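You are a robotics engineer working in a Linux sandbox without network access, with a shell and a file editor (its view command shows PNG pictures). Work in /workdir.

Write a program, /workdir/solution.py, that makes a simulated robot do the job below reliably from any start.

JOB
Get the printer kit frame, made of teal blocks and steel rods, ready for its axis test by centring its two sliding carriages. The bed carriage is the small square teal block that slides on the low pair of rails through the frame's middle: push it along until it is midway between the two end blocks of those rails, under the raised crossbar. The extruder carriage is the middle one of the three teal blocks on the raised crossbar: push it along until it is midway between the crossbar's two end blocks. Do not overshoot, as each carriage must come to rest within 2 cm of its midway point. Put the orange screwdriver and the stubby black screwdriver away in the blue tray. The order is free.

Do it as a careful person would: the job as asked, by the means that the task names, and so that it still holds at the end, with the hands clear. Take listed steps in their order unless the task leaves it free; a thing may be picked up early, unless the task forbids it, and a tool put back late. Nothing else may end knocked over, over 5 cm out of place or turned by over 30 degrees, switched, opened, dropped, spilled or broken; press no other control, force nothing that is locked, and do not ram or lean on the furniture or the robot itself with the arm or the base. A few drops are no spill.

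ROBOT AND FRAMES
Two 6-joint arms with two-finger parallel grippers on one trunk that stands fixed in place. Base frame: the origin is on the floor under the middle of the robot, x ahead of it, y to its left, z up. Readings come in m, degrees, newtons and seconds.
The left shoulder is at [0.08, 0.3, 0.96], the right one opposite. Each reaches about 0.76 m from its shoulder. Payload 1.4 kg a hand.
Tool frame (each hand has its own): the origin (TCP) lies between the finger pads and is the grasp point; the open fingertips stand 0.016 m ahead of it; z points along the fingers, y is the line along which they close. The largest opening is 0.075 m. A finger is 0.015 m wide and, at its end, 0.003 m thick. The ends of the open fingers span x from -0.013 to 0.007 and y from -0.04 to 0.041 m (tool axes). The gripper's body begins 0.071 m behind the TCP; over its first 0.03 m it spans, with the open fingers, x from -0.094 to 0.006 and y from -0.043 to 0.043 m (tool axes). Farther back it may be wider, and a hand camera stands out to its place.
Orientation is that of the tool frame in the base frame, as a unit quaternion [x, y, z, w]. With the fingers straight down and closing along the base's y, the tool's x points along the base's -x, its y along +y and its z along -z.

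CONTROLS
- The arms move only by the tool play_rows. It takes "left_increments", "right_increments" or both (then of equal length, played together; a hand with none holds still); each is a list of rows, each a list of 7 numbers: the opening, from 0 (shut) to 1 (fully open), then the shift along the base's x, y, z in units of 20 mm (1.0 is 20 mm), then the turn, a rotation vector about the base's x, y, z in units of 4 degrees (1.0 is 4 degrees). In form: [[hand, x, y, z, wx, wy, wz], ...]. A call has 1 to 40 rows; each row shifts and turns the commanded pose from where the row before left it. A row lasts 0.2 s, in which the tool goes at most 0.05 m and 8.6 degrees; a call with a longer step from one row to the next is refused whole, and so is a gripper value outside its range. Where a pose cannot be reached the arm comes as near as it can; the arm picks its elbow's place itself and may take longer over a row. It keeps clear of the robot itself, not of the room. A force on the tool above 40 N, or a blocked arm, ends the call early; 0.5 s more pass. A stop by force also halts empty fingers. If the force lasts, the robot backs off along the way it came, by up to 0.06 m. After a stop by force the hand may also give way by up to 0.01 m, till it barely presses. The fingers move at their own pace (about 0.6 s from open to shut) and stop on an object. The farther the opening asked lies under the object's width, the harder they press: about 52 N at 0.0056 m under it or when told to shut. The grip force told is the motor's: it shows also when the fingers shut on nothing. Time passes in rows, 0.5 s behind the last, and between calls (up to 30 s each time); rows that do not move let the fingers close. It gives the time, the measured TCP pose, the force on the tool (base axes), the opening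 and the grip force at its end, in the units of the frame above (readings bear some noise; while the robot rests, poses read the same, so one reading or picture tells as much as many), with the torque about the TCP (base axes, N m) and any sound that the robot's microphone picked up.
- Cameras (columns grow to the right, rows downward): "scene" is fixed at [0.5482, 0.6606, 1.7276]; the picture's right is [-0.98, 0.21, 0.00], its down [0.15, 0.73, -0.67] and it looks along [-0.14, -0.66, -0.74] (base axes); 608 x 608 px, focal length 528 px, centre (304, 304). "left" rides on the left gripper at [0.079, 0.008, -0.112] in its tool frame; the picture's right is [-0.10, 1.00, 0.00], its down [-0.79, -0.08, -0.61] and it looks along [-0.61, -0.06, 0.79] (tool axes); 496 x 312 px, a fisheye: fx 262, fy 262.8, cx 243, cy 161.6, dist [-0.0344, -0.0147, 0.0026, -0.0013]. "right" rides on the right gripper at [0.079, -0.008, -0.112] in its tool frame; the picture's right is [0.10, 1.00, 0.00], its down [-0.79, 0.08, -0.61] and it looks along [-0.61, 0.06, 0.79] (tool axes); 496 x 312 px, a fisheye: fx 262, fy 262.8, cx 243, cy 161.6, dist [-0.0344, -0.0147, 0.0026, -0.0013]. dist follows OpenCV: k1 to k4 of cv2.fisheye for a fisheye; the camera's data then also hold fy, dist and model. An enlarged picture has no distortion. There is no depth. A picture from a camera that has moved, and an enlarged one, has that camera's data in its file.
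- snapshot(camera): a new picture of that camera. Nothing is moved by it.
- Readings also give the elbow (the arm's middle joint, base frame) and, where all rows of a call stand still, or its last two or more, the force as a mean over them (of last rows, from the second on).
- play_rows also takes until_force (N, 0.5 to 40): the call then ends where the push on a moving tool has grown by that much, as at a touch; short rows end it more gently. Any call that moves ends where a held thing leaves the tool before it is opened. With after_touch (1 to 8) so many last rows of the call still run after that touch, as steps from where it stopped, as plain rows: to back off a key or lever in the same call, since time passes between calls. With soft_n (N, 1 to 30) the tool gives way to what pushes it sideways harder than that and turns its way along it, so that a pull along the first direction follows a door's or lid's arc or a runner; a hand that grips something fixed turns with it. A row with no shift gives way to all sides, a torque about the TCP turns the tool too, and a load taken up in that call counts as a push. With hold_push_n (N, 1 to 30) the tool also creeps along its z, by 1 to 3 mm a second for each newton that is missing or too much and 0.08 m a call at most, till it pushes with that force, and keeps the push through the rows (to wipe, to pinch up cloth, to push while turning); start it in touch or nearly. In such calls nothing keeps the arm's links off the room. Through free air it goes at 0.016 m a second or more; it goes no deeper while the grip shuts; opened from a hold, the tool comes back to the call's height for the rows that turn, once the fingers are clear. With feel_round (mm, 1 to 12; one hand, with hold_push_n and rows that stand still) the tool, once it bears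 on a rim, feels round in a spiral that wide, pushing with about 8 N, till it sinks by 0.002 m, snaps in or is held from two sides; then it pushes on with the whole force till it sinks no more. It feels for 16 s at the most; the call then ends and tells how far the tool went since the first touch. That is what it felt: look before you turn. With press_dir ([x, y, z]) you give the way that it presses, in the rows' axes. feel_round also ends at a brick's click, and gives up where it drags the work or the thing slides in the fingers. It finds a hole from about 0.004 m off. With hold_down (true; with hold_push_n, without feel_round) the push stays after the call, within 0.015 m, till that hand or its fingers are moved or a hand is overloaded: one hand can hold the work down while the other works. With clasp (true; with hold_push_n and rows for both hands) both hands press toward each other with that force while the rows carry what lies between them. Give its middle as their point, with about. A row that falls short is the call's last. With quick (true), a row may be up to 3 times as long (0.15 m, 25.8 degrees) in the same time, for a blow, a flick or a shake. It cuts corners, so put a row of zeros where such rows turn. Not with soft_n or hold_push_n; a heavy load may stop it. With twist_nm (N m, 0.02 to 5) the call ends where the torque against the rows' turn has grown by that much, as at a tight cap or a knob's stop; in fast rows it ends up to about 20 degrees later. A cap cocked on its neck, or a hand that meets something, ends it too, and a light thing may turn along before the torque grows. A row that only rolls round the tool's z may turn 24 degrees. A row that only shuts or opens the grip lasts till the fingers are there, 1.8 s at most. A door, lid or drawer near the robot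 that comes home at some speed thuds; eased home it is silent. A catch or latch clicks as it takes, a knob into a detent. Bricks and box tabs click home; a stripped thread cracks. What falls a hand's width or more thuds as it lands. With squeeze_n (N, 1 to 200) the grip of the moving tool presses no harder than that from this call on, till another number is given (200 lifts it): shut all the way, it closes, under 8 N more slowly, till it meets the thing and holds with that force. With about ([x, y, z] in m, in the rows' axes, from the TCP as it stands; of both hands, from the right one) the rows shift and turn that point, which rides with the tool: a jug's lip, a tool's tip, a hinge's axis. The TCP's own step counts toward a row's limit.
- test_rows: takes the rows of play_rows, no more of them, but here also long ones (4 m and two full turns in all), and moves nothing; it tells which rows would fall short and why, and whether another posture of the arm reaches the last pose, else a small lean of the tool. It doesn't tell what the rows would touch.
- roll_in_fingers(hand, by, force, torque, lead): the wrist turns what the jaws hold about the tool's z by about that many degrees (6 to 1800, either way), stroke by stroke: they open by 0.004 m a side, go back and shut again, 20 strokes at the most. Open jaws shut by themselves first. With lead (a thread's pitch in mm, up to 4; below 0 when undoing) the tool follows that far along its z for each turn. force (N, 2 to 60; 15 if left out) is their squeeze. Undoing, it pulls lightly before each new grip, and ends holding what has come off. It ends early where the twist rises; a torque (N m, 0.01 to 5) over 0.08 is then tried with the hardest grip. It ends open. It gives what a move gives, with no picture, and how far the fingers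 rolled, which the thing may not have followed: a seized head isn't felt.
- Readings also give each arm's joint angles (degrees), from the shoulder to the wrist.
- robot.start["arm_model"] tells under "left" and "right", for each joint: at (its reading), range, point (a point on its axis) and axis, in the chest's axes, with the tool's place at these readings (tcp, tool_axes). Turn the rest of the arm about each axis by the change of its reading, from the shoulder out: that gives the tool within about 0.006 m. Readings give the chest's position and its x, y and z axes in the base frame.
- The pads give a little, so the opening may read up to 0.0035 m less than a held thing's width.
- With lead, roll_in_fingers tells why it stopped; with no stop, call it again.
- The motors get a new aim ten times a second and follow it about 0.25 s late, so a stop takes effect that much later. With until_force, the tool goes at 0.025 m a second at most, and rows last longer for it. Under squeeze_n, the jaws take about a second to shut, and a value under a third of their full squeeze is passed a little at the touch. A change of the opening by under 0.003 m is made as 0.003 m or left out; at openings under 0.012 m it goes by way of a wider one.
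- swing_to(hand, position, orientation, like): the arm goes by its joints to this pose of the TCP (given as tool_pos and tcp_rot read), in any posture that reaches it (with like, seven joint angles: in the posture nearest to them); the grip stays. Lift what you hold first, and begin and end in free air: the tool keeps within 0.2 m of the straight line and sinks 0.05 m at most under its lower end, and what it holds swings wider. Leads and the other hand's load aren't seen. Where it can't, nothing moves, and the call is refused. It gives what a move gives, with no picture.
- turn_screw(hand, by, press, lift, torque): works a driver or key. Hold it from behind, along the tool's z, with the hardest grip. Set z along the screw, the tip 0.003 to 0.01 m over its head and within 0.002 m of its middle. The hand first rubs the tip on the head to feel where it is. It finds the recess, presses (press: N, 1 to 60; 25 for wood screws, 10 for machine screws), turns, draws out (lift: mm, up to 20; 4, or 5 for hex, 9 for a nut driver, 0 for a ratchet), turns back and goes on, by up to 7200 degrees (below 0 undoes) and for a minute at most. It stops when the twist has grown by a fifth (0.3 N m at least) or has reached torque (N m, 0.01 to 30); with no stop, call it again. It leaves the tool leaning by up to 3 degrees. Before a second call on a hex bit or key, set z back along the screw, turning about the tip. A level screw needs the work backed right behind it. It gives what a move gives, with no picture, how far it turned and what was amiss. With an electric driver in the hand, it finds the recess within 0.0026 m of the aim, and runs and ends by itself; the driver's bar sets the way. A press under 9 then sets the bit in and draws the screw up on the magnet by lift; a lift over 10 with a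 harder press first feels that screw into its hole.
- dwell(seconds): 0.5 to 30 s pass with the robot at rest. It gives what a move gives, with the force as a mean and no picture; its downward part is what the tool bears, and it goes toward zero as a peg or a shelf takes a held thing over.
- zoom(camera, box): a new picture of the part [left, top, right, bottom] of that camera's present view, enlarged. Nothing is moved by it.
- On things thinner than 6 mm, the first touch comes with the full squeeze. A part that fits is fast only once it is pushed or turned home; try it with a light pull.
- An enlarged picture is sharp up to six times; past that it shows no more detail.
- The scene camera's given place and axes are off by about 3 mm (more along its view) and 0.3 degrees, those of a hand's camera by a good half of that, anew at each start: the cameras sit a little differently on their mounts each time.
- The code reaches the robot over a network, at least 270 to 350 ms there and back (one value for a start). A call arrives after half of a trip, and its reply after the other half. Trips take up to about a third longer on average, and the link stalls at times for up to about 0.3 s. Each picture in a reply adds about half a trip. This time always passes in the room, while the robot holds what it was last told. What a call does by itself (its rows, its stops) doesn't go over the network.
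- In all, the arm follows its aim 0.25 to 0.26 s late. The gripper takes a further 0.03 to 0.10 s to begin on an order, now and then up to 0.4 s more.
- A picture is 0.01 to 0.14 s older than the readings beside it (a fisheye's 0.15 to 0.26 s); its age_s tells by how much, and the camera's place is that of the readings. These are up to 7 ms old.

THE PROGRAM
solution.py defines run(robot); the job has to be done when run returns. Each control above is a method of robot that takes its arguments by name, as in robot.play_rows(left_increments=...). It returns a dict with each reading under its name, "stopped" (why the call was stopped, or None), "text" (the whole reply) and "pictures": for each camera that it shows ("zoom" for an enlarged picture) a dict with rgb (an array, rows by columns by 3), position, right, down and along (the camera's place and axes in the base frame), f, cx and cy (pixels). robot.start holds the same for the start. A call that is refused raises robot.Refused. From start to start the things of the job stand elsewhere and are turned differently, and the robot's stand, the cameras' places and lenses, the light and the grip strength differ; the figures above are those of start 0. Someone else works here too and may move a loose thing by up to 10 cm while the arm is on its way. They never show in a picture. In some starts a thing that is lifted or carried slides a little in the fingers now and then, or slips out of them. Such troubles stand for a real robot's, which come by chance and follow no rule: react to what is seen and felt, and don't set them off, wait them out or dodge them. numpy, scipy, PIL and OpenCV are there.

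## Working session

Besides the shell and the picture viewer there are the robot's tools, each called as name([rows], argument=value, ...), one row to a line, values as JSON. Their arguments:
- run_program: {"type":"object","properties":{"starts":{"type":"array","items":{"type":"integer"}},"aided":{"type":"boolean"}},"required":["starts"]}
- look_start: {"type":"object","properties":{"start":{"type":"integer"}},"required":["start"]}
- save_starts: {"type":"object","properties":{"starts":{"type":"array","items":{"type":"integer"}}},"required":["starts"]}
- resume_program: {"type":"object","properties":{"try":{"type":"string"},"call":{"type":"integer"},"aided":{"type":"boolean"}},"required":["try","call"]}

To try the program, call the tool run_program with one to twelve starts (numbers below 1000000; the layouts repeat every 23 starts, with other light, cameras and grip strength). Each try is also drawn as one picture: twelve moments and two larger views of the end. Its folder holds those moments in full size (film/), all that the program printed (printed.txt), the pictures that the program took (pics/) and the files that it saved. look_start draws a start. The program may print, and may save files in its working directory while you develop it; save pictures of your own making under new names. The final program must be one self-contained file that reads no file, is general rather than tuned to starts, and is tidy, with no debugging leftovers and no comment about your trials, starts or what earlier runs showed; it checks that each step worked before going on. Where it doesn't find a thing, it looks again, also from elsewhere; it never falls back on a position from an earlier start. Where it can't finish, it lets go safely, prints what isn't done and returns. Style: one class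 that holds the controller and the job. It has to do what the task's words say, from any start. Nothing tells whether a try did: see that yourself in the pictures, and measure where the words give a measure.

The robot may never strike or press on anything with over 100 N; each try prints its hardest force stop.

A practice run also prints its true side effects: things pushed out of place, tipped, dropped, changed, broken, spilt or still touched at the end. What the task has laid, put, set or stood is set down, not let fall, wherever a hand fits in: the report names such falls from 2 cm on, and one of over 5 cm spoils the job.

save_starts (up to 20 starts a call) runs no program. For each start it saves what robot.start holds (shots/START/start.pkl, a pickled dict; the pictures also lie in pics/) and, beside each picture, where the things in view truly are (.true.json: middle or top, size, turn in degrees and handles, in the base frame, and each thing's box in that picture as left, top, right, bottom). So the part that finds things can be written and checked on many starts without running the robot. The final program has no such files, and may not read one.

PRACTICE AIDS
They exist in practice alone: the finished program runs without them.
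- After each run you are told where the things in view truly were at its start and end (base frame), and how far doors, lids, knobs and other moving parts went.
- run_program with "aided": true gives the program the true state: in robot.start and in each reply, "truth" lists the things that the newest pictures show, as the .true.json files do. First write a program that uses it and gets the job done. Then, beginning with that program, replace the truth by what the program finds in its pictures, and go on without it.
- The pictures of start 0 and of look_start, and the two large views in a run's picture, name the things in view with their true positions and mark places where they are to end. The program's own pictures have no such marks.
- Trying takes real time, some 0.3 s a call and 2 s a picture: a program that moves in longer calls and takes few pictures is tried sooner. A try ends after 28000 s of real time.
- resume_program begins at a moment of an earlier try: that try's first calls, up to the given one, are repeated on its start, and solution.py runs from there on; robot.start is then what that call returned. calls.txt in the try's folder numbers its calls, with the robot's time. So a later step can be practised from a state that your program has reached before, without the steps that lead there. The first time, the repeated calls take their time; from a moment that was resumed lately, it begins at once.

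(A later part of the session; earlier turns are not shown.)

run_program(starts=[213,218,221,223,224,226,227,228,230,232,235,240])

```text
start 213: the program ran to its end; ended at 248 s after 126 calls; force stops 0; side effects: none; picture: runs/026_start213/film.png
truly, at the start (base frame, m): black stubby screwdriver middle [0.544, -0.006, 0.753], turned -45.0 degrees; finished parts tray middle [0.252, 0.395, 0.754], turned 150.0 degrees; orange screwdriver middle [0.438, 0.1, 0.748], turned -45.0 degrees; bed carriage middle [0.667, 0.259, 0.824], slid to -0.075 (shut -0.125, open 0.12); extruder carriage middle [0.775, 0.288, 1.031], slid to 0.1 (shut -0.085, open 0.115); short black screw middle [0.377, 0.323, 0.744], turned 123.0 degrees; steel nut bag middle [0.466, 0.392, 0.752], turned -45.0 degrees; pliers handle middle [0.556, 0.269, 0.745], turned to -0.0 degrees (shut 0.0, open 24.0); teal hex driver middle [0.356, 0.507, 0.747], turned -122.0 degrees; blue pliers middle [0.581, 0.298, 0.745], turned -45.0 degrees; spare nut bag middle [0.335, 0.473, 0.749], turned -45.0 degrees; gantry motor lead middle [0.576, 0.112, 0.867]; bed motor lead middle [0.615, 0.409, 0.75]; orange pulley bag middle [0.377, 0.545, 0.751], turned -44.0 degrees; long screw bag middle [0.48, 0.549, 0.75], turned -45.0 degrees; gantry cable bundle middle [0.633, 0.128, 0.75], turned -49.0 degrees
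truly, at the end (base frame, m): black stubby screwdriver middle [0.282, 0.385, 0.757], turned 37.0 degrees; finished parts tray middle [0.252, 0.395, 0.754], turned 150.0 degrees; orange screwdriver middle [0.247, 0.403, 0.752], turned 16.0 degrees; bed carriage middle [0.722, 0.21, 0.824], slid to -0.0015 (shut -0.125, open 0.12); extruder carriage middle [0.714, 0.227, 1.03], slid to 0.0135 (shut -0.085, open 0.115); spare nut bag middle [0.335, 0.473, 0.749], turned -45.0 degrees; orange pulley bag middle [0.377, 0.545, 0.751], turned -44.0 degrees; print spatula middle [0.34, 0.675, 0.776], turned -155.0 degrees; teal hex driver middle [0.356, 0.507, 0.747], turned -122.0 degrees; guide book cover middle [0.346, 0.767, 0.767], turned to -0.0 degrees (shut 0.0, open 175.0); assembly guide book middle [0.346, 0.767, 0.755], turned -52.0 degrees; plate cleaner spray trigger middle [0.205, 0.926, 0.92], turned to -0.0 degrees (shut 0.0, open 20.0); white tool tray middle [0.359, 0.791, 0.767], turned -52.0 degrees; short black screw middle [0.377, 0.323, 0.744], turned 123.0 degrees; teal screwdriver middle [0.406, 0.746, 0.781], turned -168.0 degrees
truly, parts that move: bed carriage slides from -125 (shut) to 120 (open) mm: -75 at the start, -75 to -1.5 on the way, -1.5 at the end; extruder carriage slides from -85 (shut) to 115 (open) mm: 100 at the start, 13.5 to 100 on the way, 13.5 at the end; pliers handle turns from 0 (shut) to 24 (open) degrees: -0 at the start, -0 to -0 on the way, -0 at the end; guide book cover turns from 0 (shut) to 175 (open) degrees: -0 at the start, -0 to -0 on the way, -0 at the end; plate cleaner spray trigger turns from 0 (shut) to 20 (open) degrees: -0 at the start, -0 to -0 on the way, -0 at the end; tape lock slides from 0 (shut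) to 7 (open) mm: 0 at the start, 0 to 0 on the way, 0 at the end; cross gantry slides from -100 (shut) to 100 (open) mm: -0.6 at the start, -1.5 to -0.6 on the way, -1.5 at the end; inner tension plunger slides from 0 (shut) to 2 (open) mm: 0 at the start, 0 to 0 on the way, 0 at the end
Both carriages are centred and both screwdrivers lie in the blue tray.

start 218: the program ran to its end; ended at 865 s after 370 calls; force stops 0; side effects: kit frame was pushed out of place; hex key large was pushed out of place; picture: runs/026_start218/film.png
truly, at the start (base frame, m): black stubby screwdriver middle [0.544, -0.148, 0.753], turned -45.0 degrees; finished parts tray middle [0.239, 0.249, 0.754], turned 116.0 degrees; orange screwdriver middle [0.438, -0.042, 0.748], turned -45.0 degrees; bed carriage middle [0.667, 0.118, 0.824], slid to -0.075 (shut -0.125, open 0.12); extruder carriage middle [0.775, 0.147, 1.031], slid to 0.1 (shut -0.085, open 0.115); teal hex driver middle [0.356, 0.366, 0.747], turned -122.0 degrees; spare nut bag middle [0.335, 0.332, 0.749], turned -45.0 degrees; steel nut bag middle [0.466, 0.25, 0.752], turned -45.0 degrees; inner tension screw middle [0.527, 0.232, 0.821], turned to 0.0 degrees (shut 0.0, open 1080.0); outer tension screw middle [0.539, 0.245, 0.821], turned to 0.0 degrees (shut 0.0, open 1080.0); inner tension plunger middle [0.532, 0.227, 0.821], slid to 0.0 (shut 0.0, open 0.002); orange pulley bag middle [0.377, 0.403, 0.751], turned -44.0 degrees; outer tension plunger middle [0.544, 0.24, 0.821], slid to 0.0 (shut 0.0, open 0.002); short black screw middle [0.377, 0.181, 0.744], turned 123.0 degrees; long screw bag middle [0.48, 0.407, 0.75], turned -45.0 degrees; filament offcut middle [0.569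, 0.35, 0.741], turned -45.0 degrees
truly, at the end (base frame, m): black stubby screwdriver middle [0.248, 0.224, 0.757], turned -10.0 degrees; finished parts tray middle [0.237, 0.246, 0.754], turned 116.0 degrees; orange screwdriver middle [0.233, 0.262, 0.752], turned -18.0 degrees; bed carriage middle [0.706, 0.143, 0.824], slid to 0.0025 (shut -0.125, open 0.12); extruder carriage middle [0.7, 0.166, 0.982], slid to 0.0139 (shut -0.085, open 0.115); guide book cover middle [0.346, 0.625, 0.767], turned to -0.0 degrees (shut 0.0, open 175.0); print spatula middle [0.34, 0.534, 0.776], turned -155.0 degrees; white tool tray middle [0.359, 0.649, 0.767], turned -52.0 degrees; orange pulley bag middle [0.377, 0.403, 0.751], turned -44.0 degrees; spare nut bag middle [0.335, 0.332, 0.749], turned -45.0 degrees; teal screwdriver middle [0.406, 0.605, 0.781], turned -168.0 degrees; teal hex driver middle [0.356, 0.366, 0.747], turned -122.0 degrees
truly, parts that move: bed carriage slides from -125 (shut) to 120 (open) mm: -75 at the start, -75 to 2.5 on the way, 2.5 at the end; extruder carriage slides from -85 (shut) to 115 (open) mm: 100 at the start, 13.9 to 100 on the way, 13.9 at the end; inner tension screw turns from 0 (shut) to 1080 (open) degrees: 0 at the start, 0 to 0 on the way, 0 at the end; outer tension screw turns from 0 (shut) to 1080 (open) degrees: 0 at the start, 0 to 0 on the way, 0 at the end; inner tension plunger slides from 0 (shut) to 2 (open) mm: 0 at the start, 0 to 0 on the way, 0 at the end; outer tension plunger slides from 0 (shut) to 2 (open) mm: 0 at the start, 0 to 0 on the way, 0 at the end; guide book cover turns from 0 (shut) to 175 (open) degrees: -0 at the start, -0 to -0 on the way, -0 at the end; tape lock slides from 0 (shut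) to 7 (open) mm: 0 at the start, 0 to 0 on the way, 0 at the end
   STOP 92 stopped in row 26 (left hand): the arm was blocked (hand on something outside); the commanded pose is now the measured one
   STOP 163 stopped in row 19 (right hand): the arm was blocked; the commanded pose is now the measured one
   STOP 188 stopped in row 19 (right hand): the arm was blocked (forearm on something outside); the commanded pose is now the measured one
   STOP 216 stopped in row 18 (right hand): the arm was blocked (forearm on something outside); the commanded pose is now the measured one
Both carriages are centred and both screwdrivers lie in the blue tray.

start 221: the program ran to its end; ended at 302 s after 151 calls; force stops 0; side effects: none; picture: runs/026_start221/film.png
truly, at the start (base frame, m): black stubby screwdriver middle [0.28, -0.589, 0.753], turned -90.0 degrees; finished parts tray middle [0.314, -0.147, 0.754], turned 19.0 degrees; orange screwdriver middle [0.28, -0.439, 0.748], turned -90.0 degrees; bed carriage middle [0.555, -0.489, 0.824], slid to -0.075 (shut -0.125, open 0.12); extruder carriage middle [0.652, -0.544, 1.026], slid to 0.1 (shut -0.085, open 0.115); gantry motor lead middle [0.385, -0.528, 0.864]; gantry cable bundle middle [0.439, -0.557, 0.75], turned -94.0 degrees; sponge middle [0.565, 0.515, 0.756]; plate cleaner spray trigger middle [0.7, 0.31, 0.92], turned to -0.0 degrees (shut 0.0, open 20.0); tape lock middle [0.315, -0.871, 0.754], slid to 0.0 (shut 0.0, open 0.007); large hex key middle [0.477, -0.688, 0.743], turned -70.0 degrees; long screw tray middle [0.675, 0.41, 0.75], turned -86.0 degrees; maroon nut driver middle [0.45, -0.822, 0.758], turned -46.0 degrees; lift cable bundle middle [0.503,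 -0.561, 0.75], turned -1.0 degrees; plate cleaner spray middle [0.73, 0.315, 0.852], turned 10.0 degrees; tape measure middle [0.311, -0.904, 0.754], turned -162.0 degrees
truly, at the end (base frame, m): black stubby screwdriver middle [0.316, -0.176, 0.757], turned -5.0 degrees; finished parts tray middle [0.313, -0.148, 0.754], turned 19.0 degrees; orange screwdriver middle [0.318, -0.148, 0.752], turned -20.0 degrees; bed carriage middle [0.559, -0.563, 0.824], slid to -0.0002 (shut -0.125, open 0.12); extruder carriage middle [0.563, -0.544, 1.025], slid to 0.0111 (shut -0.085, open 0.115); gantry motor lead middle [0.385, -0.528, 0.864]; gantry cable bundle middle [0.439, -0.557, 0.75], turned -94.0 degrees
truly, parts that move: bed carriage slides from -125 (shut) to 120 (open) mm: -75 at the start, -75 to -0.2 on the way, -0.2 at the end; extruder carriage slides from -85 (shut) to 115 (open) mm: 100 at the start, 11.1 to 100 on the way, 11.1 at the end; plate cleaner spray trigger turns from 0 (shut) to 20 (open) degrees: -0 at the start, -0 to -0 on the way, -0 at the end; tape lock slides from 0 (shut) to 7 (open) mm: 0 at the start, 0 to 0 on the way, 0 at the end; tape hook slides from 0 (shut) to 500 (open) mm: -0 at the start, -0 to -0 on the way, -0 at the end; pliers handle turns from 0 (shut) to 24 (open) degrees: -0 at the start, -0 to -0 on the way, -0 at the end; cross gantry slides from -100 (shut) to 100 (open) mm: -5.3 at the start, -6.2 to -5.3 on the way, -6.2 at the end; inner tension plunger slides from 0 (shut) to 2 (open) mm: 0 at the start, 0 to 0 on the way, 0 at the end
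Both carriages are centred and both screwdrivers lie in the blue tray.

start 223: the program ran to its end; ended at 337 s after 141 calls; force stops 0; side effects: none; picture: runs/026_start223/film.png
truly, at the start (base frame, m): black stubby screwdriver middle [0.28, -0.539, 0.753], turned -90.0 degrees; finished parts tray middle [0.337, -0.062, 0.754], turned -29.0 degrees; orange screwdriver middle [0.28, -0.389, 0.748], turned -90.0 degrees; bed carriage middle [0.555, -0.439, 0.824], slid to -0.075 (shut -0.125, open 0.12); extruder carriage middle [0.652, -0.494, 1.031], slid to 0.1 (shut -0.085, open 0.115); gantry motor lead middle [0.386, -0.479, 0.867]; tape lock middle [0.315, -0.821, 0.754], slid to 0.0 (shut 0.0, open 0.007); tape measure middle [0.311, -0.854, 0.754], turned -162.0 degrees; tape hook middle [0.305, -0.876, 0.754], slid to -0.0 (shut 0.0, open 0.5); gantry cable bundle middle [0.439, -0.507, 0.75], turned -94.0 degrees; maroon nut driver middle [0.45, -0.772, 0.758], turned -46.0 degrees; plate cleaner spray trigger middle [0.7, 0.36, 0.92], turned to -0.0 degrees (shut 0.0, open 20.0); large hex key middle [0.477, -0.638, 0.743], turned -70.0 degrees; sponge middle [0.565, 0.565, 0.756]; feed key middle [0.332, -0.921, 0.771], slid to -0.0 (shut 0.0, open 0.002); guide book cover middle [0.687, 0.148, 0.767], turned to -0.0 degrees (shut 0.0, open 175.0)
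truly, at the end (base frame, m): black stubby screwdriver middle [0.362, -0.073, 0.757], turned 37.0 degrees; finished parts tray middle [0.336, -0.058, 0.754], turned -30.0 degrees; orange screwdriver middle [0.339, -0.054, 0.752], turned 17.0 degrees; bed carriage middle [0.559, -0.513, 0.824], slid to -0.0006 (shut -0.125, open 0.12); extruder carriage middle [0.562, -0.494, 1.03], slid to 0.0101 (shut -0.085, open 0.115); gantry motor lead middle [0.386, -0.478, 0.867]; tape lock middle [0.315, -0.821, 0.754], slid to 0.0 (shut 0.0, open 0.007); gantry cable bundle middle [0.439, -0.507, 0.75], turned -94.0 degrees; tape measure middle [0.311, -0.854, 0.754], turned -162.0 degrees
truly, parts that move: bed carriage slides from -125 (shut) to 120 (open) mm: -75 at the start, -75 to -0.6 on the way, -0.6 at the end; extruder carriage slides from -85 (shut) to 115 (open) mm: 100 at the start, 10.1 to 100 on the way, 10.1 at the end; tape lock slides from 0 (shut) to 7 (open) mm: 0 at the start, 0 to 0 on the way, 0 at the end; tape hook slides from 0 (shut) to 500 (open) mm: -0 at the start, -0 to -0 on the way, -0 at the end; plate cleaner spray trigger turns from 0 (shut) to 20 (open) degrees: -0 at the start, -0 to -0 on the way, -0 at the end; feed key slides from 0 (shut) to 2 (open) mm: -0 at the start, -0 to -0 on the way, -0 at the end; guide book cover turns from 0 (shut) to 175 (open) degrees: -0 at the start, -0 to -0 on the way, -0 at the end; heat key slides from 0 (shut) to 2 (open) mm: -0 at the start, -0 to -0 on the way, -0 at the end
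Both carriages are centred and both screwdrivers lie in the blue tray.

start 224: the program ran to its end; ended at 349 s after 150 calls; force stops 0; side effects: none; picture: runs/026_start224/film.png
truly, at the start (base frame, m): black stubby screwdriver middle [0.28, -0.539, 0.753], turned -90.0 degrees; finished parts tray middle [0.337, -0.069, 0.754], turned 95.0 degrees; orange screwdriver middle [0.28, -0.389, 0.748], turned -90.0 degrees; bed carriage middle [0.555, -0.439, 0.824], slid to -0.075 (shut -0.125, open 0.12); extruder carriage middle [0.652, -0.494, 1.031], slid to 0.1 (shut -0.085, open 0.115); gantry motor lead middle [0.386, -0.479, 0.867]; tape lock middle [0.315, -0.821, 0.754], slid to 0.0 (shut 0.0, open 0.007); tape measure middle [0.311, -0.854, 0.754], turned -162.0 degrees; gantry cable bundle middle [0.439, -0.507, 0.75], turned -94.0 degrees; tape hook middle [0.305, -0.876, 0.754], slid to -0.0 (shut 0.0, open 0.5); plate cleaner spray trigger middle [0.7, 0.36, 0.92], turned to -0.0 degrees (shut 0.0, open 20.0); large hex key middle [0.477, -0.638, 0.743], turned -70.0 degrees; sponge middle [0.565, 0.565, 0.756]; feed key middle [0.332, -0.921, 0.771], slid to -0.0 (shut 0.0, open 0.002); guide book cover middle [0.687, 0.148, 0.767], turned to -0.0 degrees (shut 0.0, open 175.0); long screw tray middle [0.675, 0.46, 0.75], turned -86.0 degrees
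truly, at the end (base frame, m): black stubby screwdriver middle [0.355, -0.079, 0.757], turned 45.0 degrees; finished parts tray middle [0.338, -0.07, 0.754], turned 95.0 degrees; orange screwdriver middle [0.33, -0.065, 0.752], turned -129.0 degrees; bed carriage middle [0.559, -0.512, 0.824], slid to -0.0013 (shut -0.125, open 0.12); extruder carriage middle [0.562, -0.494, 1.03], slid to 0.0102 (shut -0.085, open 0.115); gantry motor lead middle [0.386, -0.478, 0.867]; tape lock middle [0.315, -0.821, 0.754], slid to 0.0 (shut 0.0, open 0.007); gantry cable bundle middle [0.439, -0.507, 0.75], turned -94.0 degrees; tape measure middle [0.311, -0.854, 0.754], turned -162.0 degrees
truly, parts that move: bed carriage slides from -125 (shut) to 120 (open) mm: -75 at the start, -75 to -1.3 on the way, -1.3 at the end; extruder carriage slides from -85 (shut) to 115 (open) mm: 100 at the start, 10.2 to 100 on the way, 10.2 at the end; tape lock slides from 0 (shut) to 7 (open) mm: 0 at the start, 0 to 0 on the way, 0 at the end; tape hook slides from 0 (shut) to 500 (open) mm: -0 at the start, -0 to -0 on the way, -0 at the end; plate cleaner spray trigger turns from 0 (shut) to 20 (open) degrees: -0 at the start, -0 to -0 on the way, -0 at the end; feed key slides from 0 (shut) to 2 (open) mm: -0 at the start, -0 to -0 on the way, -0 at the end; guide book cover turns from 0 (shut) to 175 (open) degrees: -0 at the start, -0 to -0 on the way, -0 at the end; heat key slides from 0 (shut) to 2 (open) mm: -0 at the start, -0 to -0 on the way, -0 at the end
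Both carriages are centred and both screwdrivers lie in the blue tray.

start 226: the program ran to its end; ended at 346 s after 171 calls; force stops 0; side effects: none; picture: runs/026_start226/film.png
truly, at the start (base frame, m): black stubby screwdriver middle [0.544, -0.148, 0.753], turned -45.0 degrees; finished parts tray middle [0.229, 0.291, 0.754], turned -33.0 degrees; orange screwdriver middle [0.438, -0.042, 0.748], turned -45.0 degrees; bed carriage middle [0.667, 0.118, 0.824], slid to -0.075 (shut -0.125, open 0.12); extruder carriage middle [0.775, 0.147, 1.031], slid to 0.1 (shut -0.085, open 0.115); teal hex driver middle [0.356, 0.366, 0.747], turned -122.0 degrees; spare nut bag middle [0.335, 0.332, 0.749], turned -45.0 degrees; steel nut bag middle [0.466, 0.25, 0.752], turned -45.0 degrees; inner tension screw middle [0.527, 0.232, 0.821], turned to 0.0 degrees (shut 0.0, open 1080.0); outer tension screw middle [0.539, 0.245, 0.821], turned to 0.0 degrees (shut 0.0, open 1080.0); inner tension plunger middle [0.532, 0.227, 0.821], slid to 0.0 (shut 0.0, open 0.002); orange pulley bag middle [0.377, 0.403, 0.751], turned -44.0 degrees; outer tension plunger middle [0.544, 0.24, 0.821], slid to 0.0 (shut 0.0, open 0.002); short black screw middle [0.377, 0.181, 0.744], turned 123.0 degrees; long screw bag middle [0.48, 0.407, 0.75], turned -45.0 degrees; filament offcut middle [0.569, 0.35, 0.741], turned -45.0 degrees
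truly, at the end (base frame, m): black stubby screwdriver middle [0.252, 0.297, 0.757], turned 98.0 degrees; finished parts tray middle [0.229, 0.291, 0.754], turned -33.0 degrees; orange screwdriver middle [0.224, 0.294, 0.752], turned 105.0 degrees; bed carriage middle [0.722, 0.068, 0.824], slid to -0.0006 (shut -0.125, open 0.12); extruder carriage middle [0.713, 0.085, 1.03], slid to 0.0126 (shut -0.085, open 0.115); plate cleaner spray trigger middle [0.205, 0.785, 0.92], turned to -0.0 degrees (shut 0.0, open 20.0); plate cleaner spray middle [0.223, 0.81, 0.852], turned 55.0 degrees; guide book cover middle [0.346, 0.625, 0.767], turned to -0.0 degrees (shut 0.0, open 175.0); print spatula middle [0.34, 0.534, 0.776], turned -155.0 degrees; white tool tray middle [0.359, 0.649, 0.767], turned -52.0 degrees; long screw tray middle [0.117, 0.838, 0.75], turned -41.0 degrees; sponge middle [-0.035, 0.834, 0.756]; orange pulley bag middle [0.377, 0.403, 0.751], turned -44.0 degrees; spare nut bag middle [0.335, 0.332, 0.749], turned -45.0 degrees; teal screwdriver middle [0.406, 0.605, 0.781], turned -168.0 degrees; felt glue dauber middle [0.074, 0.909, 0.774], turned -45.0 degrees
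truly, parts that move: bed carriage slides from -125 (shut) to 120 (open) mm: -75 at the start, -75 to -0.6 on the way, -0.6 at the end; extruder carriage slides from -85 (shut) to 115 (open) mm: 100 at the start, 12.6 to 100 on the way, 12.6 at the end; inner tension screw turns from 0 (shut) to 1080 (open) degrees: 0 at the start, 0 to 0 on the way, 0 at the end; outer tension screw turns from 0 (shut) to 1080 (open) degrees: 0 at the start, 0 to 0 on the way, 0 at the end; inner tension plunger slides from 0 (shut) to 2 (open) mm: 0 at the start, 0 to 0 on the way, 0 at the end; outer tension plunger slides from 0 (shut) to 2 (open) mm: 0 at the start, 0 to 0 on the way, 0 at the end; plate cleaner spray trigger turns from 0 (shut) to 20 (open) degrees: -0 at the start, -0 to -0 on the way, -0 at the end; guide book cover turns from 0 (shut) to 175 (open) degrees: -0 at the start, -0 to -0 on the way, -0 at the end
Both carriages are centred and both screwdrivers lie in the blue tray.

start 227: the program ran to its end; ended at 388 s after 172 calls; force stops 0; side effects: none; picture: runs/026_start227/film.png
truly, at the start (base frame, m): black stubby screwdriver middle [0.544, -0.148, 0.753], turned -45.0 degrees; finished parts tray middle [0.246, 0.252, 0.754], turned -77.0 degrees; orange screwdriver middle [0.438, -0.042, 0.748], turned -45.0 degrees; bed carriage middle [0.667, 0.118, 0.824], slid to -0.075 (shut -0.125, open 0.12); extruder carriage middle [0.775, 0.147, 1.031], slid to 0.1 (shut -0.085, open 0.115); teal hex driver middle [0.356, 0.366, 0.747], turned -122.0 degrees; spare nut bag middle [0.335, 0.332, 0.749], turned -45.0 degrees; steel nut bag middle [0.466, 0.25, 0.752], turned -45.0 degrees; inner tension screw middle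 [0.527, 0.232, 0.821], turned to 0.0 degrees (shut 0.0, open 1080.0); outer tension screw middle [0.539, 0.245, 0.821], turned to 0.0 degrees (shut 0.0, open 1080.0); inner tension plunger middle [0.532, 0.227, 0.821], slid to 0.0 (shut 0.0, open 0.002); orange pulley bag middle [0.377, 0.403, 0.751], turned -44.0 degrees; outer tension plunger middle [0.544, 0.24, 0.821], slid to 0.0 (shut 0.0, open 0.002); short black screw middle [0.377, 0.181, 0.744], turned 123.0 degrees; long screw bag middle [0.48, 0.407, 0.75], turned -45.0 degrees; filament offcut middle [0.569, 0.35, 0.741], turned -45.0 degrees
truly, at the end (base frame, m): black stubby screwdriver middle [0.262, 0.265, 0.757], turned -28.0 degrees; finished parts tray middle [0.247, 0.252, 0.754], turned -76.0 degrees; orange screwdriver middle [0.251, 0.245, 0.752], turned -24.0 degrees; bed carriage middle [0.723, 0.067, 0.824], slid to 0.0006 (shut -0.125, open 0.12); extruder carriage middle [0.713, 0.085, 1.03], slid to 0.0128 (shut -0.085, open 0.115); guide book cover middle [0.346, 0.625, 0.767], turned to -0.0 degrees (shut 0.0, open 175.0); print spatula middle [0.34, 0.534, 0.776], turned -155.0 degrees; white tool tray middle [0.359, 0.649, 0.767], turned -52.0 degrees; orange pulley bag middle [0.377, 0.403, 0.751], turned -44.0 degrees; spare nut bag middle [0.335, 0.332, 0.749], turned -45.0 degrees; teal hex driver middle [0.356, 0.366, 0.747], turned -122.0 degrees
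truly, parts that move: bed carriage slides from -125 (shut) to 120 (open) mm: -75 at the start, -75 to 0.6 on the way, 0.6 at the end; extruder carriage slides from -85 (shut) to 115 (open) mm: 100 at the start, 12.8 to 100 on the way, 12.8 at the end; inner tension screw turns from 0 (shut) to 1080 (open) degrees: 0 at the start, 0 to 0 on the way, 0 at the end; outer tension screw turns from 0 (shut) to 1080 (open) degrees: 0 at the start, 0 to 0 on the way, 0 at the end; inner tension plunger slides from 0 (shut) to 2 (open) mm: 0 at the start, 0 to 0 on the way, 0 at the end; outer tension plunger slides from 0 (shut) to 2 (open) mm: 0 at the start, 0 to 0 on the way, 0 at the end; guide book cover turns from 0 (shut) to 175 (open) degrees: -0 at the start, -0 to -0 on the way, -0 at the end; pliers handle turns from 0 (shut) to 24 (open) degrees: -0 at the start, -0 to -0 on the way, -0 at the end
   STOP 122 stopped in row 2 (right hand): the held thing left the tool; the commanded pose is now the measured one
Both carriages are centred and both screwdrivers lie in the blue tray.

start 228: the program ran to its end; ended at 293 s after 145 calls; force stops 0; side effects: none; picture: runs/026_start228/film.png
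truly, at the start (base frame, m): black stubby screwdriver middle [0.33, -0.539, 0.753], turned -90.0 degrees; finished parts tray middle [0.342, 0.017, 0.754], turned 91.0 degrees; orange screwdriver middle [0.33, -0.389, 0.748], turned -90.0 degrees; bed carriage middle [0.605, -0.439, 0.824], slid to -0.075 (shut -0.125, open 0.12); extruder carriage middle [0.702, -0.494, 1.031], slid to 0.1 (shut -0.085, open 0.115); gantry motor lead middle [0.436, -0.479, 0.867]; tape lock middle [0.365, -0.821, 0.754], slid to 0.0 (shut 0.0, open 0.007); tape measure middle [0.361, -0.854, 0.754], turned -162.0 degrees; tape hook middle [0.355, -0.876, 0.754], slid to -0.0 (shut 0.0, open 0.5); maroon nut driver middle [0.5, -0.772, 0.758], turned -46.0 degrees; gantry cable bundle middle [0.489, -0.507, 0.75], turned -94.0 degrees; plate cleaner spray trigger middle [0.75, 0.36, 0.92], turned to -0.0 degrees (shut 0.0, open 20.0); sponge middle [0.615, 0.565, 0.756]; feed key middle [0.382, -0.921, 0.771], slid to -0.0 (shut 0.0, open 0.002); large hex key middle [0.527, -0.638, 0.743], turned -70.0 degrees; heat key middle [0.405, -0.921, 0.771], slid to -0.0 (shut 0.0, open 0.002)
truly, at the end (base frame, m): black stubby screwdriver middle [0.362, 0.016, 0.757], turned 65.0 degrees; finished parts tray middle [0.339, 0.02, 0.754], turned 90.0 degrees; orange screwdriver middle [0.337, 0.032, 0.752], turned 54.0 degrees; bed carriage middle [0.609, -0.512, 0.824], slid to -0.0018 (shut -0.125, open 0.12); extruder carriage middle [0.613, -0.494, 1.03], slid to 0.0108 (shut -0.085, open 0.115); gantry motor lead middle [0.436, -0.478, 0.867]; tape lock middle [0.365, -0.821, 0.754], slid to 0.0 (shut 0.0, open 0.007)
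truly, parts that move: bed carriage slides from -125 (shut) to 120 (open) mm: -75 at the start, -75 to -1.8 on the way, -1.8 at the end; extruder carriage slides from -85 (shut) to 115 (open) mm: 100 at the start, 10.8 to 100 on the way, 10.8 at the end; tape lock slides from 0 (shut) to 7 (open) mm: 0 at the start, 0 to 0 on the way, 0 at the end; tape hook slides from 0 (shut) to 500 (open) mm: -0 at the start, -0 to -0 on the way, -0 at the end; plate cleaner spray trigger turns from 0 (shut) to 20 (open) degrees: -0 at the start, -0 to -0 on the way, -0 at the end; feed key slides from 0 (shut) to 2 (open) mm: -0 at the start, -0 to -0 on the way, -0 at the end; heat key slides from 0 (shut) to 2 (open) mm: -0 at the start, -0 to -0 on the way, -0 at the end; print key slides from 0 (shut) to 2 (open) mm: -0 at the start, -0 to -0 on the way, -0 at the end
Both carriages are centred and both screwdrivers lie in the blue tray.

start 230: the program ran to its end; ended at 310 s after 143 calls; force stops 0; side effects: none; picture: runs/026_start230/film.png
truly, at the start (base frame, m): black stubby screwdriver middle [0.544, -0.148, 0.753], turned -45.0 degrees; finished parts tray middle [0.26, 0.175, 0.754], turned -148.0 degrees; orange screwdriver middle [0.438, -0.042, 0.748], turned -45.0 degrees; bed carriage middle [0.667, 0.118, 0.824], slid to -0.075 (shut -0.125, open 0.12); extruder carriage middle [0.775, 0.147, 1.031], slid to 0.1 (shut -0.085, open 0.115); teal hex driver middle [0.356, 0.366, 0.747], turned -122.0 degrees; spare nut bag middle [0.335, 0.332, 0.749], turned -45.0 degrees; steel nut bag middle [0.466, 0.25, 0.752], turned -45.0 degrees; inner tension screw middle [0.527, 0.232, 0.821], turned to 0.0 degrees (shut 0.0,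 open 1080.0); outer tension screw middle [0.539, 0.245, 0.821], turned to 0.0 degrees (shut 0.0, open 1080.0); inner tension plunger middle [0.532, 0.227, 0.821], slid to 0.0 (shut 0.0, open 0.002); outer tension plunger middle [0.544, 0.24, 0.821], slid to 0.0 (shut 0.0, open 0.002); orange pulley bag middle [0.377, 0.403, 0.751], turned -44.0 degrees; short black screw middle [0.377, 0.181, 0.744], turned 123.0 degrees; long screw bag middle [0.48, 0.407, 0.75], turned -45.0 degrees; filament offcut middle [0.569, 0.35, 0.741], turned -45.0 degrees
truly, at the end (base frame, m): black stubby screwdriver middle [0.283, 0.185, 0.757], turned 92.0 degrees; finished parts tray middle [0.26, 0.175, 0.754], turned -148.0 degrees; orange screwdriver middle [0.251, 0.185, 0.752], turned 78.0 degrees; bed carriage middle [0.722, 0.068, 0.824], slid to -0.0011 (shut -0.125, open 0.12); extruder carriage middle [0.713, 0.085, 1.03], slid to 0.0128 (shut -0.085, open 0.115); plate cleaner spray trigger middle [0.205, 0.785, 0.92], turned to -0.0 degrees (shut 0.0, open 20.0); plate cleaner spray middle [0.223, 0.81, 0.852], turned 55.0 degrees; guide book cover middle [0.346, 0.625, 0.767], turned to -0.0 degrees (shut 0.0, open 175.0); print spatula middle [0.34, 0.534, 0.776], turned -155.0 degrees; long screw tray middle [0.117, 0.838, 0.75], turned -41.0 degrees; white tool tray middle [0.359, 0.649, 0.767], turned -52.0 degrees; sponge middle [-0.035, 0.834, 0.756]; orange pulley bag middle [0.377, 0.403, 0.751], turned -44.0 degrees; spare nut bag middle [0.335, 0.332, 0.749], turned -45.0 degrees; felt glue dauber middle [0.074, 0.909, 0.774], turned -45.0 degrees; teal screwdriver middle [0.406, 0.605, 0.781], turned -168.0 degrees
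truly, parts that move: bed carriage slides from -125 (shut) to 120 (open) mm: -75 at the start, -75 to -1.1 on the way, -1.1 at the end; extruder carriage slides from -85 (shut) to 115 (open) mm: 100 at the start, 12.8 to 100 on the way, 12.8 at the end; inner tension screw turns from 0 (shut) to 1080 (open) degrees: 0 at the start, 0 to 0 on the way, 0 at the end; outer tension screw turns from 0 (shut) to 1080 (open) degrees: 0 at the start, 0 to 0 on the way, 0 at the end; inner tension plunger slides from 0 (shut) to 2 (open) mm: 0 at the start, 0 to 0 on the way, 0 at the end; outer tension plunger slides from 0 (shut) to 2 (open) mm: 0 at the start, 0 to 0 on the way, 0 at the end; guide book cover turns from 0 (shut) to 175 (open) degrees: -0 at the start, -0 to -0 on the way, -0 at the end; pliers handle turns from 0 (shut) to 24 (open) degrees: -0 at the start, -0 to -0 on the way, -0 at the end
Both carriages are centred and both screwdrivers lie in the blue tray.

start 232: the program ran to its end; ended at 374 s after 147 calls; force stops 0; side effects: none; picture: runs/026_start232/film.png
truly, at the start (base frame, m): black stubby screwdriver middle [0.23, -0.539, 0.753], turned -90.0 degrees; finished parts tray middle [0.265, 0.02, 0.754], turned 54.0 degrees; orange screwdriver middle [0.23, -0.389, 0.748], turned -90.0 degrees; bed carriage middle [0.505, -0.439, 0.824], slid to -0.075 (shut -0.125, open 0.12); extruder carriage middle [0.602, -0.494, 1.031], slid to 0.1 (shut -0.085, open 0.115); gantry motor lead middle [0.336, -0.479, 0.867]; tape lock middle [0.265, -0.821, 0.754], slid to 0.0 (shut 0.0, open 0.007); plate cleaner spray trigger middle [0.65, 0.36, 0.92], turned to -0.0 degrees (shut 0.0, open 20.0); gantry cable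 bundle middle [0.389, -0.507, 0.75], turned -94.0 degrees; maroon nut driver middle [0.4, -0.772, 0.758], turned -46.0 degrees; tape measure middle [0.261, -0.854, 0.754], turned -162.0 degrees; large hex key middle [0.427, -0.638, 0.743], turned -70.0 degrees; tape hook middle [0.255, -0.876, 0.754], slid to -0.0 (shut 0.0, open 0.5); plate cleaner spray middle [0.68, 0.365, 0.852], turned 10.0 degrees; guide book cover middle [0.637, 0.148, 0.767], turned to -0.0 degrees (shut 0.0, open 175.0); assembly guide book middle [0.637, 0.148, 0.755], turned -97.0 degrees
truly, at the end (base frame, m): black stubby screwdriver middle [0.278, 0.004, 0.757], turned 23.0 degrees; finished parts tray middle [0.263, 0.02, 0.754], turned 54.0 degrees; orange screwdriver middle [0.244, 0.022, 0.752], turned 17.0 degrees; bed carriage middle [0.509, -0.511, 0.824], slid to -0.0029 (shut -0.125, open 0.12); extruder carriage middle [0.512, -0.494, 1.03], slid to 0.0106 (shut -0.085, open 0.115); gantry motor lead middle [0.336, -0.478, 0.867]; gantry cable bundle middle [0.389, -0.507, 0.75], turned -94.0 degrees; tape measure middle [0.261, -0.854, 0.754], turned -162.0 degrees; maroon nut driver middle [0.4, -0.772, 0.758], turned -46.0 degrees; large hex key middle [0.427, -0.638, 0.743], turned -70.0 degrees; cross gantry middle [0.492, -0.507, 1.028], slid to -0.0016 (shut -0.1, open 0.1)
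truly, parts that move: bed carriage slides from -125 (shut) to 120 (open) mm: -75 at the start, -75 to -2.9 on the way, -2.9 at the end; extruder carriage slides from -85 (shut) to 115 (open) mm: 100 at the start, 10.6 to 100 on the way, 10.6 at the end; tape lock slides from 0 (shut) to 7 (open) mm: 0 at the start, 0 to 0 on the way, 0 at the end; plate cleaner spray trigger turns from 0 (shut) to 20 (open) degrees: -0 at the start, -0 to -0 on the way, -0 at the end; tape hook slides from 0 (shut) to 500 (open) mm: -0 at the start, -0 to -0 on the way, -0 at the end; guide book cover turns from 0 (shut) to 175 (open) degrees: -0 at the start, -0 to -0 on the way, -0 at the end; feed key slides from 0 (shut) to 2 (open) mm: -0 at the start, -0 to -0 on the way, -0 at the end; heat key slides from 0 (shut) to 2 (open) mm: -0 at the start, -0 to -0 on the way, -0 at the end
Both carriages are centred and both screwdrivers lie in the blue tray.

start 235: the program ran to its end; ended at 297 s after 148 calls; force stops 0; side effects: none; picture: runs/026_start235/film.png
truly, at the start (base frame, m): black stubby screwdriver middle [0.544, -0.148, 0.753], turned -45.0 degrees; finished parts tray middle [0.256, 0.163, 0.754], turned -20.0 degrees; orange screwdriver middle [0.438, -0.042, 0.748], turned -45.0 degrees; bed carriage middle [0.667, 0.118, 0.824], slid to -0.075 (shut -0.125, open 0.12); extruder carriage middle [0.775, 0.147, 1.031], slid to 0.1 (shut -0.085, open 0.115); teal hex driver middle [0.356, 0.366, 0.747], turned -122.0 degrees; steel nut bag middle [0.466, 0.25, 0.752], turned -45.0 degrees; spare nut bag middle [0.335, 0.332, 0.749], turned -45.0 degrees; inner tension screw middle [0.527, 0.232, 0.821], turned to 0.0 degrees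 (shut 0.0, open 1080.0); outer tension screw middle [0.539, 0.245, 0.821], turned to 0.0 degrees (shut 0.0, open 1080.0); inner tension plunger middle [0.532, 0.227, 0.821], slid to 0.0 (shut 0.0, open 0.002); outer tension plunger middle [0.544, 0.24, 0.821], slid to 0.0 (shut 0.0, open 0.002); orange pulley bag middle [0.377, 0.403, 0.751], turned -44.0 degrees; short black screw middle [0.377, 0.181, 0.744], turned 123.0 degrees; long screw bag middle [0.48, 0.407, 0.75], turned -45.0 degrees; filament offcut middle [0.569, 0.35, 0.741], turned -45.0 degrees
truly, at the end (base frame, m): black stubby screwdriver middle [0.232, 0.163, 0.757], turned 16.0 degrees; finished parts tray middle [0.256, 0.163, 0.754], turned -20.0 degrees; orange screwdriver middle [0.249, 0.174, 0.752], turned -61.0 degrees; bed carriage middle [0.724, 0.066, 0.824], slid to 0.0019 (shut -0.125, open 0.12); extruder carriage middle [0.712, 0.084, 1.03], slid to 0.0114 (shut -0.085, open 0.115); white tool tray middle [0.359, 0.649, 0.767], turned -52.0 degrees; orange pulley bag middle [0.377, 0.403, 0.751], turned -44.0 degrees; spare nut bag middle [0.335, 0.332, 0.749], turned -45.0 degrees
truly, parts that move: bed carriage slides from -125 (shut) to 120 (open) mm: -75 at the start, -75 to 1.9 on the way, 1.9 at the end; extruder carriage slides from -85 (shut) to 115 (open) mm: 100 at the start, 11.4 to 100 on the way, 11.4 at the end; inner tension screw turns from 0 (shut) to 1080 (open) degrees: 0 at the start, 0 to 0 on the way, 0 at the end; outer tension screw turns from 0 (shut) to 1080 (open) degrees: 0 at the start, 0 to 0 on the way, 0 at the end; inner tension plunger slides from 0 (shut) to 2 (open) mm: 0 at the start, 0 to 0 on the way, 0 at the end; outer tension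 plunger slides from 0 (shut) to 2 (open) mm: 0 at the start, 0 to 0 on the way, 0 at the end; guide book cover turns from 0 (shut) to 175 (open) degrees: -0 at the start, -0 to -0 on the way, -0 at the end; tape lock slides from 0 (shut) to 7 (open) mm: 0 at the start, 0 to 0 on the way, 0 at the end
Both carriages are centred and both screwdrivers lie in the blue tray.

start 240: the program ran to its end; ended at 370 s after 159 calls; force stops 0; side effects: none; picture: runs/026_start240/film.png
truly, at the start (base frame, m): black stubby screwdriver middle [0.544, -0.148, 0.753], turned -45.0 degrees; finished parts tray middle [0.253, 0.245, 0.754], turned 166.0 degrees; orange screwdriver middle [0.438, -0.042, 0.748], turned -45.0 degrees; bed carriage middle [0.667, 0.118, 0.824], slid to -0.075 (shut -0.125, open 0.12); extruder carriage middle [0.775, 0.147, 1.031], slid to 0.1 (shut -0.085, open 0.115); teal hex driver middle [0.356, 0.366, 0.747], turned -122.0 degrees; spare nut bag middle [0.335, 0.332, 0.749], turned -45.0 degrees; steel nut bag middle [0.466, 0.25, 0.752], turned -45.0 degrees; inner tension screw middle [0.527, 0.232, 0.821], turned to 0.0 degrees (shut 0.0, open 1080.0); outer tension screw middle [0.539, 0.245, 0.821], turned to 0.0 degrees (shut 0.0, open 1080.0); inner tension plunger middle [0.532, 0.227, 0.821], slid to 0.0 (shut 0.0, open 0.002); orange pulley bag middle [0.377, 0.403, 0.751], turned -44.0 degrees; outer tension plunger middle [0.544, 0.24, 0.821], slid to 0.0 (shut 0.0, open 0.002); short black screw middle [0.377, 0.181, 0.744], turned 123.0 degrees; long screw bag middle [0.48, 0.407, 0.75], turned -45.0 degrees; filament offcut middle [0.569, 0.35, 0.741], turned -45.0 degrees
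truly, at the end (base frame, m): black stubby screwdriver middle [0.244, 0.222, 0.757], turned -32.0 degrees; finished parts tray middle [0.252, 0.243, 0.754], turned 166.0 degrees; orange screwdriver middle [0.257, 0.26, 0.752], turned 125.0 degrees; bed carriage middle [0.722, 0.068, 0.824], slid to -0.0007 (shut -0.125, open 0.12); extruder carriage middle [0.711, 0.083, 1.029], slid to 0.01 (shut -0.085, open 0.115); guide book cover middle [0.346, 0.625, 0.767], turned to -0.0 degrees (shut 0.0, open 175.0); print spatula middle [0.34, 0.534, 0.776], turned -155.0 degrees; white tool tray middle [0.359, 0.649, 0.767], turned -52.0 degrees; orange pulley bag middle [0.377, 0.403, 0.751], turned -44.0 degrees; spare nut bag middle [0.335, 0.332, 0.749], turned -45.0 degrees; teal hex driver middle [0.356, 0.366, 0.747], turned -122.0 degrees
truly, parts that move: bed carriage slides from -125 (shut) to 120 (open) mm: -75 at the start, -75 to -0.7 on the way, -0.7 at the end; extruder carriage slides from -85 (shut) to 115 (open) mm: 100 at the start, 9.9 to 100 on the way, 10 at the end; inner tension screw turns from 0 (shut) to 1080 (open) degrees: 0 at the start, 0 to 0 on the way, 0 at the end; outer tension screw turns from 0 (shut) to 1080 (open) degrees: 0 at the start, 0 to 0 on the way, 0 at the end; inner tension plunger slides from 0 (shut) to 2 (open) mm: 0 at the start, 0 to 0 on the way, 0 at the end; outer tension plunger slides from 0 (shut) to 2 (open) mm: 0 at the start, 0 to 0 on the way, 0 at the end; guide book cover turns from 0 (shut) to 175 (open) degrees: -0 at the start, -0 to -0 on the way, -0 at the end; pliers handle turns from 0 (shut) to 24 (open) degrees: -0 at the start, -0 to -0 on the way, -0 at the end
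Both carriages are centred and both screwdrivers lie in the blue tray.
```

```bash
cd /workdir && awk '$1>=48 && $1<=112' runs/026_start218/trace.txt | grep -vE "^ *[0-9]+ +glide" | cut -c1-175
```

```text
 48 travel l [55, 561, 956] t 104
 49 gauge s 1 True [-2, 4] -> [-2, 4] 166/187 d0.0[1, 0, 0] sd[2, 2, 2] slid[-2, 4]+-[1.6, 1.4]
 49 PUT_AWAY orange screwdriver t 104
 49 SEARCH blue tray t 104
 51 tray s [270, 220] [242, 252, 116] 0.93 [0, 0, 1]
 51 SEARCH orange screwdriver t 104
 53 tool s orange [350, 100] 0.14 [422, -15, 315] 0.51
 54 tool s orange [550, 320] 0.14 [693, 273, 258] 0.16
 55 tool s orange [410, -120] 0.14 [421, -14, 316] 0.52
 56 tool s orange [310, 320] 0.14 None 0.0
 57 tool s orange [590, 400] 0.14 [705, 291, 289] 0.4
 58 tool s orange [430, -340] 0.14 [567, -245, 267] -0.04
 59 tool s orange [590, -160] 0.14 [644, -19, 139] 0.27
 60 tool s orange [590, 100] 0.14 [618, 1, 144] 0.48
 61 tool s orange [170, -120] 0.14 None 0.0
 63 travel l [438, -16, 907] t 128
 64 sight l 65/65 d0.4[-3, -3, 0] sd[1, 1, 2] slid[-2, 4]+-[4.0, 4.0] sh[1, -1, 1] tw[-0.3, 0.9, 1.8]
 64 tool l orange [430, -40] 0.14 [421, -16, 315] 0.86
 64 GRASP orange screwdriver left [ 0.16  0.1  -0.98] -1.0 [-5, -1, 10] 8 0.48 [0. 0. 1.] stopover None cpu 1.6
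 65 grip l 0.48 36 0.0
 66 travel l [415, -15, 818] t 138
 67 sight l 62/115 d0.3[1, -3, 1] sd[2, 1, 2] slid[0, 4]+-[2.1, 4.0] sh[3, -1, 0] tw[-0.7, -0.2, 2.1]
 67 tool l orange [421, -16] 0.02 [425, 7, 301] 0.23
 67 tool l orange [421, -16] 0.14 [403, 36, 321] 0.56
 67 SEARCH orange screwdriver t 138
 68 travel l [58, 557, 947] t 150
 70 tool s orange [421, -16] 0.02 [441, 1, 327] -0.07
 70 tool s orange [410, -20] 0.14 [398, 45, 139] 0.49
 71 tool s orange [421, -16] 0.02 [441, 1, 327] -0.07
 71 tool s orange [350, 60] 0.14 [400, 45, 144] 0.49
 72 tool s orange [421, -16] 0.02 [441, 1, 327] -0.07
 72 tool s orange [470, -100] 0.14 [403, 42, 320] 0.48
 73 tool s orange [421, -16] 0.02 [417, -20, 49] -0.04
 73 tool s orange [590, 40] 0.14 [618, 1, 144] 0.47
 74 travel l [369, -12, 894] t 165
 75 sight l 109/171 d0.7[4, 5, 1] sd[1, 1, 2] slid[-2, 4]+-[2.2, 3.9] sh[4, 3, 1] tw[0.3, -1.0, 1.6]
 75 tool l orange [421, -16] 0.02 None 0.0
 75 tool l orange [410, 20] 0.14 [402, 35, 322] 0.69
 75 UNFINISHED it kept being found elsewhere
 75 GRASP orange screwdriver left [ 0.31  0.39 -0.87] -1.0 [43, -4, 10] 2 0.21 [-0.31 -0.39  0.87] stopover None cpu 1.7
 76 grip l 0.21 16 0.1
 77 travel l [406, -4, 812] t 175
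 78 sight l 106/201 d1.2[-2, -2, -2] sd[2, 1, 1] slid[-2, 3]+-[2.5, 2.7] sh[3, 1, 0] tw[-1.0, -1.2, 2.0]
 78 tool l orange [402, 35] 0.02 [406, 34, 321] 0.62
 78 tool l orange [402, 35] 0.14 [405, 35, 321] 0.62
 81 sight l 97/192 d0.2[-1, -2, 0] sd[2, 1, 1] slid[-2, 3]+-[2.5, 2.6] sh[2, -1, 0] tw[-1.0, -1.3, 2.2]
 81 tool l orange [405, 35] 0.02 [405, 36, 322] 0.67
 81 tool l orange [405, 35] 0.14 [406, 35, 321] 0.68
 84 sight l 97/185 d0.5[-8, -3, 2] sd[2, 1, 1] slid[-3, 4]+-[3.2, 3.1] sh[-6, -4, 3] tw[-0.6, -1.1, 2.4]
 84 tool l orange [406, 35] 0.02 [398, 33, 321] 0.7
 86   touch l [1, 0, -2] z 761 F [-6, 5, 5] 2.8 
 87 grip l 0.11 8 0.0
 88   touch l [0, 0, 0] z 760 F [-4, 4, 6] 1.8 
 89 grip l 0.0 4 57.4
 91 CARRY [249, 266, 762]
 92 UNFINISHED the left arm was stopped on its way (stopped in row 26 (left hand): the arm was blocked (hand on something outside); the commanded pose is now the measured one)
 92   sweep l 35 zmax 867 open 4 t 207
 92 CARRY [428, 2, 758]
 93   sweep l 49 zmax 874 open 4 t 214
 93 travel l [387, 9, 809] t 214
 93   carried cpu 2.0
 93 LAY [398, 33, 321] [428, 2, 758] [ 0.48  0.11 -0.87] tray [242, 252, 116]
 98   touch l [0, 0, 0] z 762 F [-4, 4, 6] 2.4 
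 99 grip l 0.19 13 0.1
101 GRASP orange screwdriver left [ 0.16  0.49 -0.86] -1.0 [45, -6, 10] 2 0.32 [-0.16 -0.49  0.86] stopover None cpu 1.2
102 grip l 0.32 24 0.0
103 travel l [405, -18, 820] t 231
104 sight l 24/173 d1.6[6, -4, 0] sd[5, 3, 3] slid[-2, 4]+-[3.3, 4.0] sh[-6, -4, 2] tw[-0.6, -1.1, 2.3]
104 tool l orange [398, 33] 0.02 [393, 44, 310] 0.54
104 tool l orange [398, 33] 0.14 [393, 44, 310] 0.54
107 sight l 21/181 d0.2[0, -1, 0] sd[4, 3, 2] slid[-1, 4]+-[3.6, 4.0] sh[-6, -4, 3] tw[-0.7, -1.0, 2.3]
107 tool l orange [393, 44] 0.02 [394, 44, 308] 0.72
110 sight l 27/176 d0.5[2, -2, 2] sd[4, 3, 2] slid[-1, 4]+-[3.4, 4.0] sh[-6, -4, 3] tw[-0.8, -1.0, 2.3]
110 tool l orange [394, 44] 0.02 [396, 45, 311] 0.69
```

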